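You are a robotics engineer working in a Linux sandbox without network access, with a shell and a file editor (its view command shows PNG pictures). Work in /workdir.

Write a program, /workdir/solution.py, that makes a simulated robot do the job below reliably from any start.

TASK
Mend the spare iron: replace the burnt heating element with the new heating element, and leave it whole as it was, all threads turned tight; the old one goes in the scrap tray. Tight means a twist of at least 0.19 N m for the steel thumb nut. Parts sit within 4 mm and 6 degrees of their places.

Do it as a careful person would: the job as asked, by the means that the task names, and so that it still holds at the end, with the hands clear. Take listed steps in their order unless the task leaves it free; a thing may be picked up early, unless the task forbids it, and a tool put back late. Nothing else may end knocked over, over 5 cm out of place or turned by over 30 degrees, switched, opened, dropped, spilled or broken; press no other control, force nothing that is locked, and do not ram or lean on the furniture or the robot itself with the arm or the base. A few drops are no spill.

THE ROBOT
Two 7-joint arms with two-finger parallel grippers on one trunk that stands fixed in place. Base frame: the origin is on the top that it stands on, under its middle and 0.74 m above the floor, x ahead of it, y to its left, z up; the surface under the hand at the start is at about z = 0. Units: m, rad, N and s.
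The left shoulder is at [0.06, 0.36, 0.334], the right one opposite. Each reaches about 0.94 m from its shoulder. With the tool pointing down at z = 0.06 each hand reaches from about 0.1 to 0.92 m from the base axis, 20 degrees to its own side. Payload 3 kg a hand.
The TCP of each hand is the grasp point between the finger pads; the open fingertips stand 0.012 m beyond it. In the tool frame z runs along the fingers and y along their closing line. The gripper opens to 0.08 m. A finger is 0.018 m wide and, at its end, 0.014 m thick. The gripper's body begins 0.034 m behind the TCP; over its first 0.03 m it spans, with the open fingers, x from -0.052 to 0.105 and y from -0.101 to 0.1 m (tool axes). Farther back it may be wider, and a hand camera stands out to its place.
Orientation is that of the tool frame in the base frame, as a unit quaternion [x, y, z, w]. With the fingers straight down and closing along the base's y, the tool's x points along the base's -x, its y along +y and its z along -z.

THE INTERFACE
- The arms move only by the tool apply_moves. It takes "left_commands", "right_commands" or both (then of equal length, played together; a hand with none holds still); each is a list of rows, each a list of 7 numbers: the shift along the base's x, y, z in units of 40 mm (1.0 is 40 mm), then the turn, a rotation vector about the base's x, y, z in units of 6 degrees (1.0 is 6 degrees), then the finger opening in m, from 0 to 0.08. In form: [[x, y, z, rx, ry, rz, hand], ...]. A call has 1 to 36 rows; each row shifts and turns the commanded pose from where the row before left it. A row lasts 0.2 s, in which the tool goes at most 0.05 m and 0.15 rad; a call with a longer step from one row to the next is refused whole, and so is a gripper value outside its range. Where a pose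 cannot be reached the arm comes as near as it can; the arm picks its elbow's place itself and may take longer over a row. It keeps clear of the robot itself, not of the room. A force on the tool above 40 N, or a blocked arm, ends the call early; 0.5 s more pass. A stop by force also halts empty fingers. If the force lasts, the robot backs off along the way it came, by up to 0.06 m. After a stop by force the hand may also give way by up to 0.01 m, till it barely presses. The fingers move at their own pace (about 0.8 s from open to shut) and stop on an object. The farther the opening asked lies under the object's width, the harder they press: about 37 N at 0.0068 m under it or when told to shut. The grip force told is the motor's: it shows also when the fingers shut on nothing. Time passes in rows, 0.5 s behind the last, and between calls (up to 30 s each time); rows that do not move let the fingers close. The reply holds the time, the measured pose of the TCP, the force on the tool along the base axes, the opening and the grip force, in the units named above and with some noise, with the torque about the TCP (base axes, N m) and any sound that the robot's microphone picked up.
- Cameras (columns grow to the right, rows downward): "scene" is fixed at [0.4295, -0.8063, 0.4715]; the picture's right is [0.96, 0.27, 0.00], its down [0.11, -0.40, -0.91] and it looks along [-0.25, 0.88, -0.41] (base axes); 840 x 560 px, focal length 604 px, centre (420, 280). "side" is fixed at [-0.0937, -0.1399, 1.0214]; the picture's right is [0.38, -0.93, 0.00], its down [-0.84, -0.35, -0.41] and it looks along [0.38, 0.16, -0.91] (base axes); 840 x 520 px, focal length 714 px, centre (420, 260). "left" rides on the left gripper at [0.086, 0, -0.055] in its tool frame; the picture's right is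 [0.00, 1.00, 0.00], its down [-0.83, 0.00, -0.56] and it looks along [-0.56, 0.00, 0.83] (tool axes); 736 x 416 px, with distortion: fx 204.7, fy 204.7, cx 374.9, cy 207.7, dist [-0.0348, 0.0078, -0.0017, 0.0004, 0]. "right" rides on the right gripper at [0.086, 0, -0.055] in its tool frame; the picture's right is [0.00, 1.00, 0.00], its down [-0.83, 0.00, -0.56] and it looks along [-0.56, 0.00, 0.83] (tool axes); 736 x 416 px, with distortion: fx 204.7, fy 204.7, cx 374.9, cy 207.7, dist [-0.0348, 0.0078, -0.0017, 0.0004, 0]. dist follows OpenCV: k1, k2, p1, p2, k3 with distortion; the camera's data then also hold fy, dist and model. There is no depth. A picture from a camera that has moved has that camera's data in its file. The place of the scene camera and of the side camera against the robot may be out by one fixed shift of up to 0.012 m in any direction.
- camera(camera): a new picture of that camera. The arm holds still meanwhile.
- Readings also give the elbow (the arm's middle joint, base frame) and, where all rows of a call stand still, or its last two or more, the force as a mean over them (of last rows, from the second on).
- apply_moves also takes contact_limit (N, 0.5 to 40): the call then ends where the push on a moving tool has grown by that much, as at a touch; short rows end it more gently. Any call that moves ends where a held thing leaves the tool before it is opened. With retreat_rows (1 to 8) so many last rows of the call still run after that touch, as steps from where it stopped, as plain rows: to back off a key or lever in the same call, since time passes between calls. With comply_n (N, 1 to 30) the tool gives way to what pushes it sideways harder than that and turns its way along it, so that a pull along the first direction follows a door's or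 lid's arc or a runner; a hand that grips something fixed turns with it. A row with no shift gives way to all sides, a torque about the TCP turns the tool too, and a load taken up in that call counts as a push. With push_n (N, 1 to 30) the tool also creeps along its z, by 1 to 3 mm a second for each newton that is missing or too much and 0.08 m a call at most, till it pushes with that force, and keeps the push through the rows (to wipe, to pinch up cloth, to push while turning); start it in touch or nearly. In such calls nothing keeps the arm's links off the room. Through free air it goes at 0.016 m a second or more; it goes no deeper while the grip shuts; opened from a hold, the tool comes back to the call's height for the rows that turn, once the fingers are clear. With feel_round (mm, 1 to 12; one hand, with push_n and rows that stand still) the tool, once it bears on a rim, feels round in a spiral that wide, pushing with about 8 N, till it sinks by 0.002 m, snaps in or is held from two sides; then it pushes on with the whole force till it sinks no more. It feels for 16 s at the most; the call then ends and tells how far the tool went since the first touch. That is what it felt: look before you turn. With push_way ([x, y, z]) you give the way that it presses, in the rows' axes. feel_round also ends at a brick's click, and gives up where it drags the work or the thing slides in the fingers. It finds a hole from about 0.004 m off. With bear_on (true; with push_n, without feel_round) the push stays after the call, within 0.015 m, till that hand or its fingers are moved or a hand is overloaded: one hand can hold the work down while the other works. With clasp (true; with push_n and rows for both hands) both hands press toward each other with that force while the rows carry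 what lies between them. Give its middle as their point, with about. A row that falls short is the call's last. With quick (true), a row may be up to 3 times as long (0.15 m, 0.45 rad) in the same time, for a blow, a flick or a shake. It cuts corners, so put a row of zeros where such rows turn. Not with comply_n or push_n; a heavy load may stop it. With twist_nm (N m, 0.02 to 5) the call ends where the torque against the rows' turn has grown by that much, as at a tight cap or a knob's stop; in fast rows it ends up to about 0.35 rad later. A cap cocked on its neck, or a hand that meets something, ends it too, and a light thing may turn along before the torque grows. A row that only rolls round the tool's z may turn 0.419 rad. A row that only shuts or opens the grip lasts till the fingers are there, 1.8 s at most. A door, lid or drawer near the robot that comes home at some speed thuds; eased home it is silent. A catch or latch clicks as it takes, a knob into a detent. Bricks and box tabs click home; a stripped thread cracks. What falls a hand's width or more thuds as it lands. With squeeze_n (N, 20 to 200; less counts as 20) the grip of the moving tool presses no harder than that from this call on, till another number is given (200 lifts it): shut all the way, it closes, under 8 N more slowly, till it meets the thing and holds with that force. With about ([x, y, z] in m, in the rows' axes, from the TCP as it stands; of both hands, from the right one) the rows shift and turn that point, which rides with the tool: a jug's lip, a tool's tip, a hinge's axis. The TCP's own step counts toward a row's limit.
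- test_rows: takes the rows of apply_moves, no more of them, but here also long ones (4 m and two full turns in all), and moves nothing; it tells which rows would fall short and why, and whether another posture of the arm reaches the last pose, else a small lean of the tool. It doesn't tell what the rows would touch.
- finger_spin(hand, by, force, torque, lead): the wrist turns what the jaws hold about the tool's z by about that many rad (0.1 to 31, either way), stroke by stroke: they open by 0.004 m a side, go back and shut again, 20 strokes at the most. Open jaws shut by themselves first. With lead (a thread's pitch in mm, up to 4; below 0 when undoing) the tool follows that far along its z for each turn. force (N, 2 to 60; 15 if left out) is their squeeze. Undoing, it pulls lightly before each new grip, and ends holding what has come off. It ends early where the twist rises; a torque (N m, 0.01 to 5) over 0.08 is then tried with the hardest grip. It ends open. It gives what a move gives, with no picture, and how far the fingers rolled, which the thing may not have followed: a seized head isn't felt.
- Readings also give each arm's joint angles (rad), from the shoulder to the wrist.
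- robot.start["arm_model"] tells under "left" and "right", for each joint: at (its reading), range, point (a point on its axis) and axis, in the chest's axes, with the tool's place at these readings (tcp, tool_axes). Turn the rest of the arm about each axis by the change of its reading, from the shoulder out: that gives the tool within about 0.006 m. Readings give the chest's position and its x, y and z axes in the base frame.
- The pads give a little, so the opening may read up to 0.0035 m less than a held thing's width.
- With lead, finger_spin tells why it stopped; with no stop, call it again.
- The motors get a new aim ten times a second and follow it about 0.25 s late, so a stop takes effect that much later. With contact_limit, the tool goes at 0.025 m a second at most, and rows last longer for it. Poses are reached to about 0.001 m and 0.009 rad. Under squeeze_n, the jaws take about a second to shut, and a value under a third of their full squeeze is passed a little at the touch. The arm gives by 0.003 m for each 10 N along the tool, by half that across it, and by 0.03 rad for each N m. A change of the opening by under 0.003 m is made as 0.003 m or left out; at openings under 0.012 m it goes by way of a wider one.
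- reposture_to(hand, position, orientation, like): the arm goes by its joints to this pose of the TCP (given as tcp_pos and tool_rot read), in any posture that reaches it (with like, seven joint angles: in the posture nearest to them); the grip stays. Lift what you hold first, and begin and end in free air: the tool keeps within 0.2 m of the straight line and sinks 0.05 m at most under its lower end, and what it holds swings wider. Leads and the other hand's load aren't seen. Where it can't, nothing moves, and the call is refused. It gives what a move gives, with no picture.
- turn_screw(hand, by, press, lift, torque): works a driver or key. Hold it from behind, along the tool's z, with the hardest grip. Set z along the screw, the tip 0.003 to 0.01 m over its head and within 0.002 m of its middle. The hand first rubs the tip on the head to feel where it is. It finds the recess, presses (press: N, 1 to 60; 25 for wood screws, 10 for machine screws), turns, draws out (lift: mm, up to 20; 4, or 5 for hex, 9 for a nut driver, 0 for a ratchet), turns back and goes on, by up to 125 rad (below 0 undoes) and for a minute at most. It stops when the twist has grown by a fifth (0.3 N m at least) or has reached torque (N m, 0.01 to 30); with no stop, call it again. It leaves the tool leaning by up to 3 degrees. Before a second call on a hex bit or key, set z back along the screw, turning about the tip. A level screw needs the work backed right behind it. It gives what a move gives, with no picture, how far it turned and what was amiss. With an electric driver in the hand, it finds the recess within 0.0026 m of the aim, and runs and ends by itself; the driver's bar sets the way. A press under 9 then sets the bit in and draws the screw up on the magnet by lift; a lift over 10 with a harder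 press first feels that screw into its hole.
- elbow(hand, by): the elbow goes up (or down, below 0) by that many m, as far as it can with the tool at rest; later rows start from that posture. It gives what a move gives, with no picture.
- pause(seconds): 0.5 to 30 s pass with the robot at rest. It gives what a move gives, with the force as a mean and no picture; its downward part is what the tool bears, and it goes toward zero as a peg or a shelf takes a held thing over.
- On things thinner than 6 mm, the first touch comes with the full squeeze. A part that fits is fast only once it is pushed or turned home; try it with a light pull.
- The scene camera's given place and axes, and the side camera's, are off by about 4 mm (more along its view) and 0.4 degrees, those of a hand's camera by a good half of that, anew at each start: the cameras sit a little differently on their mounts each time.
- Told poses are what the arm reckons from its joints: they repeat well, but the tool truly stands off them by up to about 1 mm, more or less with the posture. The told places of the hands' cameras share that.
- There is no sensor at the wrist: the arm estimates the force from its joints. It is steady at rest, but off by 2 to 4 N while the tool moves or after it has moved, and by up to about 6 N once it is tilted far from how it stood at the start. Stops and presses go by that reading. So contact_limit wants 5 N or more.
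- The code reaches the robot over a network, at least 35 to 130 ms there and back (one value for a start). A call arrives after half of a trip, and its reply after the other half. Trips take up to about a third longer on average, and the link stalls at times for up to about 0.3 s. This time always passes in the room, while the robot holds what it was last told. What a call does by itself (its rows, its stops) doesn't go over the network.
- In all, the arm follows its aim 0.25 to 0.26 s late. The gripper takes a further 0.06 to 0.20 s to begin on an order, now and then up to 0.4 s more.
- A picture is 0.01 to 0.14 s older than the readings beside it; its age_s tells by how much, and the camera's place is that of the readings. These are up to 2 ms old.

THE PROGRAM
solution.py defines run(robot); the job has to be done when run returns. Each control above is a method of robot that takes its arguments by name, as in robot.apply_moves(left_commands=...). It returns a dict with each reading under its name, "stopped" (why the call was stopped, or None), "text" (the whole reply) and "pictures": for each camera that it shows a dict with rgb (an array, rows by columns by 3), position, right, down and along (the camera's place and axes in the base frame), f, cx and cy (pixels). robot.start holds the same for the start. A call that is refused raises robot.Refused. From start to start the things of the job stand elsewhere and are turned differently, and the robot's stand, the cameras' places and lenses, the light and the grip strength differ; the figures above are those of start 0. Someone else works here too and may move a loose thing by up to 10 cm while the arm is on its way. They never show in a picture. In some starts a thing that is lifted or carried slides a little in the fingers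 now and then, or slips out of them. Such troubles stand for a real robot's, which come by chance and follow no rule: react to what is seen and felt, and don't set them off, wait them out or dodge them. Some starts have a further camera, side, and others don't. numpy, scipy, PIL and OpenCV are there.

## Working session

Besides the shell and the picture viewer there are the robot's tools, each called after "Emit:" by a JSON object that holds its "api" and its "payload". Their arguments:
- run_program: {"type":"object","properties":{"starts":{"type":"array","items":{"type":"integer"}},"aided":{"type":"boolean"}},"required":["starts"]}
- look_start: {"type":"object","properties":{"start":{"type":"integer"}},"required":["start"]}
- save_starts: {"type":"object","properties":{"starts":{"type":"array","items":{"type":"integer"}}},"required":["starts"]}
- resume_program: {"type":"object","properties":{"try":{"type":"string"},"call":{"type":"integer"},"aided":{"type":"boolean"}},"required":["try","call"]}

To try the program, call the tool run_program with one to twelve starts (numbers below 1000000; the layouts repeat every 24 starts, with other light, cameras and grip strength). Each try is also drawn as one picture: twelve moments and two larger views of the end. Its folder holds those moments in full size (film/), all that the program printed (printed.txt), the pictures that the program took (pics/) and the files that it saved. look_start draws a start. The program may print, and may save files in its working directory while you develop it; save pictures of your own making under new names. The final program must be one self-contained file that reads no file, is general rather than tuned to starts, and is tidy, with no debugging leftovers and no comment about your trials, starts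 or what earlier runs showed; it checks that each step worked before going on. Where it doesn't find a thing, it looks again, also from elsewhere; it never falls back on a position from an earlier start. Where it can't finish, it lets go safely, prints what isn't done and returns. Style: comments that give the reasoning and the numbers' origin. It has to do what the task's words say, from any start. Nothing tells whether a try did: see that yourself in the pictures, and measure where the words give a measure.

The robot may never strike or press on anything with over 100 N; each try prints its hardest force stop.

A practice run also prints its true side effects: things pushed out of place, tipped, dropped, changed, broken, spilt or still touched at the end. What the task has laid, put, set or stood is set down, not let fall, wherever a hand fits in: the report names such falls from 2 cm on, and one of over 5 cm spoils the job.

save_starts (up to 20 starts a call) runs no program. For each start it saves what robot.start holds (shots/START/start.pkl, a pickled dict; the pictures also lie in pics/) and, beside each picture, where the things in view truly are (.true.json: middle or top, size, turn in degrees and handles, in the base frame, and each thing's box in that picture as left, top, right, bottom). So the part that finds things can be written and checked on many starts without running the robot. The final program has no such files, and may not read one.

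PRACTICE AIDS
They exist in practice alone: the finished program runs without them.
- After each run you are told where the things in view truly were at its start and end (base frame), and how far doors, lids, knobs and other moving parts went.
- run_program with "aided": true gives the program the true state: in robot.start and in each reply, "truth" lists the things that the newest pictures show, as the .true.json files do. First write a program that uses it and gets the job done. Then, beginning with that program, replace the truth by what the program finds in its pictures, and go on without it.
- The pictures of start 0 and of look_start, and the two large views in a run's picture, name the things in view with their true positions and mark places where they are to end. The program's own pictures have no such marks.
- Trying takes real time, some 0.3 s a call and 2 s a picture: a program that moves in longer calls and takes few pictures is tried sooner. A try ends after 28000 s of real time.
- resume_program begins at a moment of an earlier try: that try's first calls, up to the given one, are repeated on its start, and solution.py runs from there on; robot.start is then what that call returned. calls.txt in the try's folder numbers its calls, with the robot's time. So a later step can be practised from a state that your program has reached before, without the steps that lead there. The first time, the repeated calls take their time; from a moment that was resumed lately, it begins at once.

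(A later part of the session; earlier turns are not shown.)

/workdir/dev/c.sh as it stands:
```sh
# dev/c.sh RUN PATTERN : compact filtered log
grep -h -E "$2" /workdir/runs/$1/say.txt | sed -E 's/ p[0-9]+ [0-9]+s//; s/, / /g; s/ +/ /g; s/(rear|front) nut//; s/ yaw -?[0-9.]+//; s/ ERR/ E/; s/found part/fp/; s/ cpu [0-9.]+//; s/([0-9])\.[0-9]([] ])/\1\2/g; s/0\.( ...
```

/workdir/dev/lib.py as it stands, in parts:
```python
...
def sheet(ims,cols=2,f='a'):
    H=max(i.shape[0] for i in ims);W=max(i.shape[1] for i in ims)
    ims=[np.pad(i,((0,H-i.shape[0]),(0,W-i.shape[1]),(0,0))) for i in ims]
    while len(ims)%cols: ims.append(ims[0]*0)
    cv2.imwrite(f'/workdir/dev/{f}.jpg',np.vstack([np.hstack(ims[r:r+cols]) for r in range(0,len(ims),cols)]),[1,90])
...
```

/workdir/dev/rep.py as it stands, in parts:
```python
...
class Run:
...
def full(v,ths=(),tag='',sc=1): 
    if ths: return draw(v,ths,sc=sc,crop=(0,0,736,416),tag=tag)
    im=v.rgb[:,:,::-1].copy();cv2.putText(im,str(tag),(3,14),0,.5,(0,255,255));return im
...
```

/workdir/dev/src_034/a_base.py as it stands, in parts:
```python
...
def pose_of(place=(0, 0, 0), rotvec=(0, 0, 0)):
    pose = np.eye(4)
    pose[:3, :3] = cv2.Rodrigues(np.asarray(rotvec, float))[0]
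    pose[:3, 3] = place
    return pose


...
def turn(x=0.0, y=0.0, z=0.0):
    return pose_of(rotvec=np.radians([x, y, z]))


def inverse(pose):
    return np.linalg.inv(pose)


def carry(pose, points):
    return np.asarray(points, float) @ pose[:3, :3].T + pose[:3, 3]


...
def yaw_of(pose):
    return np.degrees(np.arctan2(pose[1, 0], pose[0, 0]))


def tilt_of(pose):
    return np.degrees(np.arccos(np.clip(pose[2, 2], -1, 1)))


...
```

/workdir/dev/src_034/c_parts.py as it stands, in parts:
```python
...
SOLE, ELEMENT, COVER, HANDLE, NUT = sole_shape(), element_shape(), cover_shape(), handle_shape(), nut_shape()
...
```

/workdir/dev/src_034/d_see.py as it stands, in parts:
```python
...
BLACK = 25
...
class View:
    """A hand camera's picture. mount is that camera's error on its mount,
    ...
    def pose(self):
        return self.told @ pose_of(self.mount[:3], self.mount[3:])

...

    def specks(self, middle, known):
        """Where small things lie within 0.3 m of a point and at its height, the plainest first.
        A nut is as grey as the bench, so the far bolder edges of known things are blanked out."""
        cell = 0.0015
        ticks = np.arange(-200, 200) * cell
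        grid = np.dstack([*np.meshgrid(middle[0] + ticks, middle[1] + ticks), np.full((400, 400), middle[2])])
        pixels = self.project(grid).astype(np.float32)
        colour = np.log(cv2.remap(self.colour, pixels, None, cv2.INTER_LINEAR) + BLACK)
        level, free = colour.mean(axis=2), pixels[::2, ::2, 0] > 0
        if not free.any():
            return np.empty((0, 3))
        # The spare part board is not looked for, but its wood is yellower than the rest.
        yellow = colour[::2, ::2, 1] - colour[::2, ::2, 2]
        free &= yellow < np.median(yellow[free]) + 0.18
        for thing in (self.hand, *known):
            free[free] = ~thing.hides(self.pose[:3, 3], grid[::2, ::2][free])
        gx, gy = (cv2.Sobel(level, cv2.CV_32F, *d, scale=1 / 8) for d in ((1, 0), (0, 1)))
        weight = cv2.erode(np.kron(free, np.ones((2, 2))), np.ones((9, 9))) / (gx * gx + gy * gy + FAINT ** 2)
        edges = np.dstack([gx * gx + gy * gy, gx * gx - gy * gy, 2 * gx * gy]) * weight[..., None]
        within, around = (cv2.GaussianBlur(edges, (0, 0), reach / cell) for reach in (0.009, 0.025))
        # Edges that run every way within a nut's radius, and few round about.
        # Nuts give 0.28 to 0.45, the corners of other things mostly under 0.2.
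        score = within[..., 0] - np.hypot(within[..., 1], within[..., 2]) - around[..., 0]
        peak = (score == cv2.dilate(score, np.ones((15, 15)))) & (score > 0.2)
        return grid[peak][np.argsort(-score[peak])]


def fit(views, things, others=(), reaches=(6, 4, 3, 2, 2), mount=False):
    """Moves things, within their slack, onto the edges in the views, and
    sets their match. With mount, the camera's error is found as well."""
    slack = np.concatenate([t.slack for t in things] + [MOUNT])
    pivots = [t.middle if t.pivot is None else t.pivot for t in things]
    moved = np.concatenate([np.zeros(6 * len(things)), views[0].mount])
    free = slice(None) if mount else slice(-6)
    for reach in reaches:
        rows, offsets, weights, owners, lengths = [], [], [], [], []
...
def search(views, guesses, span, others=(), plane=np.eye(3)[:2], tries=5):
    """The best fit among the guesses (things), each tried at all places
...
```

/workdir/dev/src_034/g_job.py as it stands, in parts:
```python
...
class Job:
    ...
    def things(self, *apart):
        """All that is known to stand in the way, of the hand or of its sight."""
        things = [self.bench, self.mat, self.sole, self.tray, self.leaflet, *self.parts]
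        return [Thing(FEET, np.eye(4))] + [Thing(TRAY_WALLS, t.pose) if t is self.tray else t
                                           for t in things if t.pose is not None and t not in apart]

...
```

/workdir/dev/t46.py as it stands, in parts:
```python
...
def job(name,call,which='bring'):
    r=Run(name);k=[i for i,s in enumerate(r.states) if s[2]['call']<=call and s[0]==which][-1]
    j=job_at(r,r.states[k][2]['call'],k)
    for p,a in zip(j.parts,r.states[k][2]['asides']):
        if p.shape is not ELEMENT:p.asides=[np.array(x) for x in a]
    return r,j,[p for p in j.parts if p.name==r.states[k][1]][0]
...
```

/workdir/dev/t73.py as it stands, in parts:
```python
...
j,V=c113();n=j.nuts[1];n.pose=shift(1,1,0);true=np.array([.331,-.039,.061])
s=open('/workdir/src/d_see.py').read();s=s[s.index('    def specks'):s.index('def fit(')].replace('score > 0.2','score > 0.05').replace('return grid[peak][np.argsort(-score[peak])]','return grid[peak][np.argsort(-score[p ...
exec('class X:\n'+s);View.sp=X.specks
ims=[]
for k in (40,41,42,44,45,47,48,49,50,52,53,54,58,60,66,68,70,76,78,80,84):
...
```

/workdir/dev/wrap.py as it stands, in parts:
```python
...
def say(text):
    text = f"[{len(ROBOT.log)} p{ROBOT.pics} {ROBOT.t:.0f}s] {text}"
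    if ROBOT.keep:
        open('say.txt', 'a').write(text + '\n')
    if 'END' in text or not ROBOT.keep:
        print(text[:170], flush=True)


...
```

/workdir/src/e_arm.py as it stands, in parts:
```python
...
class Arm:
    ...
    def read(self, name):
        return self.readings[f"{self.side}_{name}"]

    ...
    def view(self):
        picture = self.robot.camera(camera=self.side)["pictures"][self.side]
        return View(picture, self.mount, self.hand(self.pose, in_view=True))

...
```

```bash
cd /workdir/dev; cat > t79.py <<'E'
import re,glob,numpy as np
T=[];F=[];RJ=[]
for f in glob.glob('/workdir/runs/0[23][094]_*/say.txt'):
    last=None
    for l in open(f):
        m=re.search(r'ERR \[(.*?)\]',l);e=np.array(eval('['+m[1]+']')) if m else None
        c=re.search(r'0:([\d.]+) 52:([\d.]+) 90:([\d.]+) 180:([\d.]+)',l)
        if 'speck' in l:last=e
        if not c:continue
        v=max(map(float,c.groups()))
        if 'found part' in l and 'nut' in l:
            t=int(float(re.search(r' tilt ([\d.]+)',l)[1]));z=eval(re.search(r'at (\[.*?\])',l)[1])[2]
            (T if e is not None and np.linalg.norm(e[:2])<12 else F).append((v,t,int(z)) if e is None or np.linalg.norm(e[:2])>=12 else (v,t,np.abs(e).max().round()))
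        elif 'rejected' in l and last is not None and np.linalg.norm(last)<20:RJ.append((v,last.round().tolist()))
print(len(T),'true low',[(a,b,int(c)) for a,b,c in sorted(T)[:22]],np.percentile([t[0] for t in T],[10,25,50]));print('bad err',[(a,b,int(c)) for a,b,c in T if c>3]);print(len(F),'false',sorted(F));print('rejected near truth',RJ)
E
python3 t79.py; cat > t80.py <<'E'
from t46 import *
s=open('/workdir/src/d_see.py').read();s=s[s.index('    def specks'):s.index('def fit(')].replace('score > 0.2','score > 0.03').replace('return grid[peak][np.argsort(-score[peak])]','return grid[peak][np.argsort(-score[peak])],-np.sort(-score[peak]),colour,weight')
exec('class X:\n'+s);View.sp=X.specks
r,j,n=job('034_start133',143,'recover');true=np.array([.264,.118,0]);ims=[]
for k in range(1,len(r.pics)):
    if not 143<r.pics[k][0]<330:continue
    v=r.view(k)
    if v.tool[2,3]<.23:continue
    p,sc,col,w=v.sp(true,j.things(n,j.mat));m=np.linalg.norm(p-true,axis=1)<.02
    print(k,v.pose[:2,3],sc[m][:1],end=' | ')
    im=np.exp(col[160:240,160:240,::-1])-BLACK;im[w[160:240,160:240]==0]*=[1,.7,.7];ims.append(cv2.resize(im.clip(0,255).astype(np.uint8),None,fx=2.5,fy=2.5))
sheet(ims[:14],7)
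E
python3 t80.py
```

```text
187 true low [(0.55, 90, 1), (0.57, 90, 1), (0.59, 1, 1), (0.59, 90, 1), (0.59, 90, 3), (0.59, 92, 5), (0.6, 52, 3), (0.6, 90, 1), (0.61, 1, 1), (0.61, 1, 1), (0.61, 49, 5), (0.61, 51, 1), (0.61, 54, 0), (0.61, 90, 1), (0.62, 52, 4), (0.63, 0, 1), (0.63, 0, 4), (0.63, 47, 1), (0.63, 49, 2), (0.63, 52, 4), (0.63, 85, 2), (0.63, 90, 1)] [0.63 0.67 0.72]
bad err [(0.63, 0, 4), (0.74, 0, 8), (0.72, 0, 8), (0.7, 0, 8), (0.7, 90, 12), (0.7, 90, 12), (0.69, 0, 8), (0.75, 0, 8), (0.74, 0, 8), (0.73, 0, 8), (0.72, 0, 18), (0.75, 0, 8), (0.59, 92, 5), (0.61, 49, 5), (0.62, 52, 4), (0.63, 52, 4), (0.78, 0, 4), (0.74, 0, 8), (0.79, 0, 4)]
24 false [(0.56, 52, 16), (0.56, 52, 16), (0.56, 90, 16), (0.56, 90, 20), (0.57, 52, 64), (0.57, 90, 30), (0.57, 95, 31), (0.58, 90, 30), (0.58, 93, 34), (0.59, 52, 12), (0.59, 56, 21), (0.59, 87, 15), (0.59, 90, 30), (0.6, 52, 30), (0.6, 52, 46), (0.6, 92, 28), (0.62, 52, 46), (0.62, 90, 20), (0.64, 54, 20), (0.64, 88, 29), (0.64, 92, 30), (0.67, 0, 26), (0.76, 180, 8), (0.78, 180, 8)]
rejected near truth [(0.48, [-5.0, 4.0, -5.0]), (0.54, [-0.0, -2.0, 1.0]), (0.48, [-8.0, -7.0, -5.0]), (0.55, [3.0, 5.0, -5.0]), (0.5, [-0.0, -4.0, -2.0]), (0.57, [-0.0, 1.0, -2.0]), (0.57, [-1.0, 1.0, -5.0]), (0.54, [-1.0, 2.0, -5.0]), (0.52, [-0.0, -5.0, -5.0]), (0.54, [1.0, 0.0, 1.0]), (0.0, [-5.0, 17.0, 0.0])]
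33 [0.146 0.008] [0.031] | 36 [0.205 0.09 ] [] | 43 [ 0.203 -0.074] [0.162] | 44 [0.3   0.063] [] | 45 [ 0.3   -0.049] [0.085] | 49 [0.372 0.008] [] | 50 [0.429 0.09 ] [] | 55 [ 0.352 -0.046] [0.079] | 56 [0.525 0.062] [0.113] | 61 [ 0.524 -0.048] [0.184] | 67 [0.258 0.203] [] | 68 [0.316 0.284] [] | 69 [0.315 0.121] [0.052] | 70 [0.412 0.258] [] | 71 [0.361 0.085] [] | 75 [0.141 0.028] [0.063] | 76 [0.19 0.04] [0.034] | 77 [0.19 0.04] [0.031] | 78 [-0.029  0.088] [] | 
```

View /workdir/dev/a.jpg

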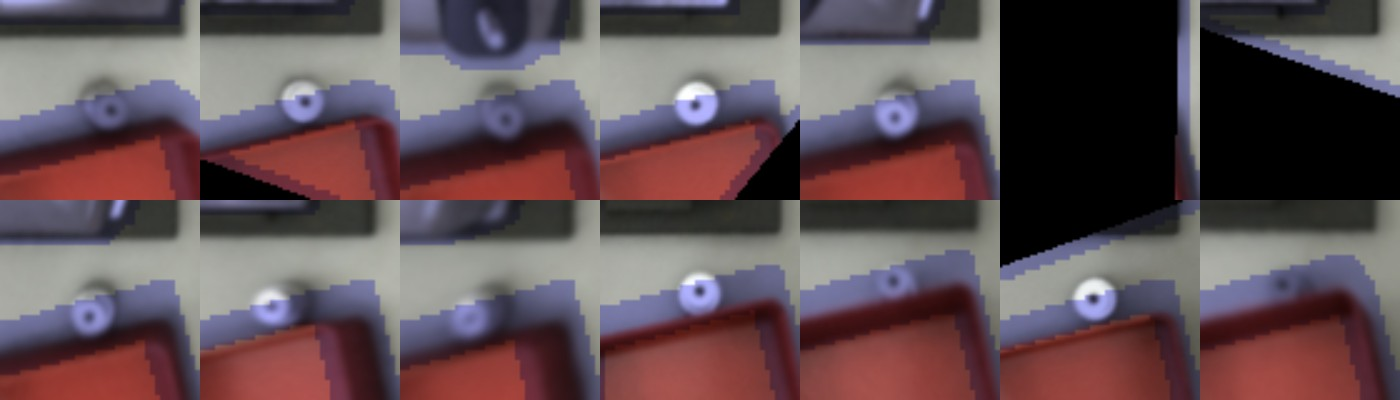

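```bash
cd /workdir/dev; cat > t81.py <<'E'
from t46 import *
for name,call in (('034_start128',300),('034_start132',548),('034_start132',604),('034_start139',297),('034_start139',369),('034_start129',521),('034_start134',764),('034_start130',539),('028_start19',140)):
    r,j,part=job(name,call);k=[i for i in range(1,len(r.pics)) if r.pics[i][0]<=call][-1]
    tr={}
    for p in r.pics[1:k+1]:
        for t in p[2].get('truth',[]):
            if 'centre' in t and (t['name']!='steel thumb nut' or np.linalg.norm(t['centre']-part.middle)<.03): tr[t['name']]=t
    o=f"{name[4:]} p{k}"
    for nm,t in (('scrap tray',j.tray),('spare iron leaflet',j.leaflet)):
        o+=f" {t.name} err {((t.middle-tr[nm]['centre'])[:2]*1000).round()} {yaw_of(t.pose)-tr[nm]['yaw']-90:.1f}"
    t=tr['scrap tray'];T=pose_of((*t['centre'][:2],0))@turn(z=t['yaw']+90);q=tr.get('steel thumb nut' if part.shape is NUT else 'burnt heating element')
    if q:o+=f" true in tray {carry(inverse(T),q['centre'])} leaf {carry(inverse(j.leaflet.pose),q['centre'])[:2]} tilt {q['tilt']} est {tilt_of(part.pose):.0f}"
    print(o)
r=Run('034_start129')
for n in range(520,527):
    s=r.reads[n-1];print(n,r.log[n-1][0],s['left_tcp_pos'],s['left_contact_force'],s['left_gripper_width'],(s['stopped'] or '')[:160])
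P=Rotation.from_quat(s['left_tool_rot']).as_matrix();print(P.T)
k=[i for i in range(1,len(r.pics)) if r.pics[i][0]<=523][-1]
r2=Run('034_start130');k2=[i for i in range(1,len(r2.pics)) if r2.pics[i][0]<=539][-1]
r3=Run('034_start139');k3=[i for i in range(1,len(r3.pics)) if r3.pics[i][0]<=914][-1]
sheet([full(r.view(k),tag=129),full(r2.view(k2-2),tag=130),full(r3.view(k3-2),tag=139),full(r3.view(k3),tag=139)])
E
python3 t81.py; W=150 sh c.sh 034_start139 'handle' | sed -n '/DROPPED/,$p' | grep -v track | head -16
```

```text
start128 p79 scrap tray err [ 0. -0.] 0.2 leaflet err [0. 1.] 0.1 true in tray [ 0.034 -0.094  0.013] leaf [-0.182  0.223] tilt 0 est 0
start132 p135 scrap tray err [-3.  9.] 4.1 leaflet err [1. 1.] 0.2 true in tray [ 0.042 -0.075  0.013] leaf [-0.136  0.322] tilt 180 est 180
start132 p150 scrap tray err [-12.   7.] 1.1 leaflet err [1. 1.] 0.2 true in tray [ 0.041 -0.075  0.013] leaf [-0.124  0.324] tilt 180 est 180
start139 p74 scrap tray err [-1. -6.] -1.7 leaflet err [-1. -1.] -0.2 true in tray [0.023 0.095 0.016] leaf [-0.242  0.408] tilt 48 est 50
start139 p96 scrap tray err [-8. -8.] 0.3 leaflet err [-1. -1.] -0.2 true in tray [0.023 0.096 0.016] leaf [-0.232  0.41 ] tilt 47 est 52
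start129 p129 scrap tray err [2. 0.] -0.2 leaflet err [ 1. -1.] 0.3 true in tray [ 0.121 -0.176  0.009] leaf [-0.112  0.197] tilt 180 est 180
start134 p211 scrap tray err [ 2. -2.] -0.7 leaflet err [-0.  0.] 0.2 true in tray [ 0.082 -0.226  0.012] leaf [-0.109  0.119] tilt 90 est 90
start130 p133 scrap tray err [1. 2.] -0.3 leaflet err [1. 2.] 0.1 true in tray [-0.014  0.042  0.023] leaf [-0.224  0.329] tilt 176 est 3
start19 p31 scrap tray err [  3. -25.] -4.9 leaflet err [0. 1.] -0.2 true in tray [ 0.034 -0.165  0.012] leaf [-0.212  0.171] tilt 90 est 86
520 apply_moves [0.4031, 0.0109, 0.0506] [-1.2, 0.6, 3.8] 0.0357 
521 apply_moves [0.4029, 0.0101, 0.0229] [0.5, 2.8, 3.6] 0.0357 stopped in row 8 (left hand): the force on the tool changed by as much as was asked; the commanded pose now lies on the row's line, as far along as the tool got
522 camera [0.4029, 0.0101, 0.0229] [0.5, 2.8, 3.6] 0.0357 
523 apply_moves [0.403, 0.0101, 0.0231] [0.4, 2.8, 3.8] 0.0357 
524 apply_moves [0.403, 0.0106, 0.023] [0.1, 2.3, 3.6] 0.0237 
525 apply_moves [0.4033, 0.0104, 0.0249] [-0.8, 3.6, 6.9] 0.0164 stopped in row 2 (left hand): the force on the tool passed its limit at 72 N (the readings are from after the stop); the commanded pose is now the measured one
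526 apply_moves [0.4492, 0.1422, 0.0689] [-0.8, 0.6, 3.1] 0.0164 
[[-0.328  0.945 -0.001]
 [ 0.945  0.328  0.006]
 [ 0.006  0.001 -1.   ]]
[884] DROPPED handle from [.385 .337 .196]
[884] == recover handle
[899] fp handle 0:.26 52:.00 90:.70 180:.00 at [402 354 29] tilt 102 E [-0 -0 0] -151 Ttilt 101
[899] == bring handle
[899] plan handle left grip [38]
[908] weigh handle SLID m .73 c .73 s 676 w .0359 slid [0 0 -1] [0 -1 -0] at [401 355 79] tilt 101 E [-0 0 0] -148 Ttilt 101
[911] weigh handle m .67 c .67 s 674 w .0359 slid [-0 0 -0] [0 -1 -0] at [442 417 71] tilt 101 E [0 0 0] -179 Ttilt 101
[914] set_down handle -> True over home 2 tilt 101
[922] fp handle 0:.28 52:.00 90:.70 180:.00 at [441 417 23] tilt 101 E [0 -0 1] -179 Ttilt 101
[922] plan handle left grip [38]
[932] weigh handle SLID m .70 c .70 s 694 w .0362 slid [-0 0 0] [-0 -1 -0] at [442 418 73] tilt 100 E [0 0 1] 178 Ttilt 101
[934] weigh handle m .69 c .70 s 694 w .0362 slid [-0 0 0] [-0 -1 -0] at [442 418 72] tilt 100 E [0 0 0] 177 Ttilt 101
[937] set_down handle -> True over home 0 tilt 101
[947] fp handle 0:.28 52:.00 90:.69 180:.00 at [441 417 23] tilt 101 E [-0 -0 1] -179 Ttilt 101
[947] plan handle left grip [38]
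[956] weigh handle SLID m .68 c .68 s 700 w .0356 slid [0 -0 -0] [-0 -0 0] at [441 418 72] tilt 100 E [0 0 0] 178 Ttilt 101
```

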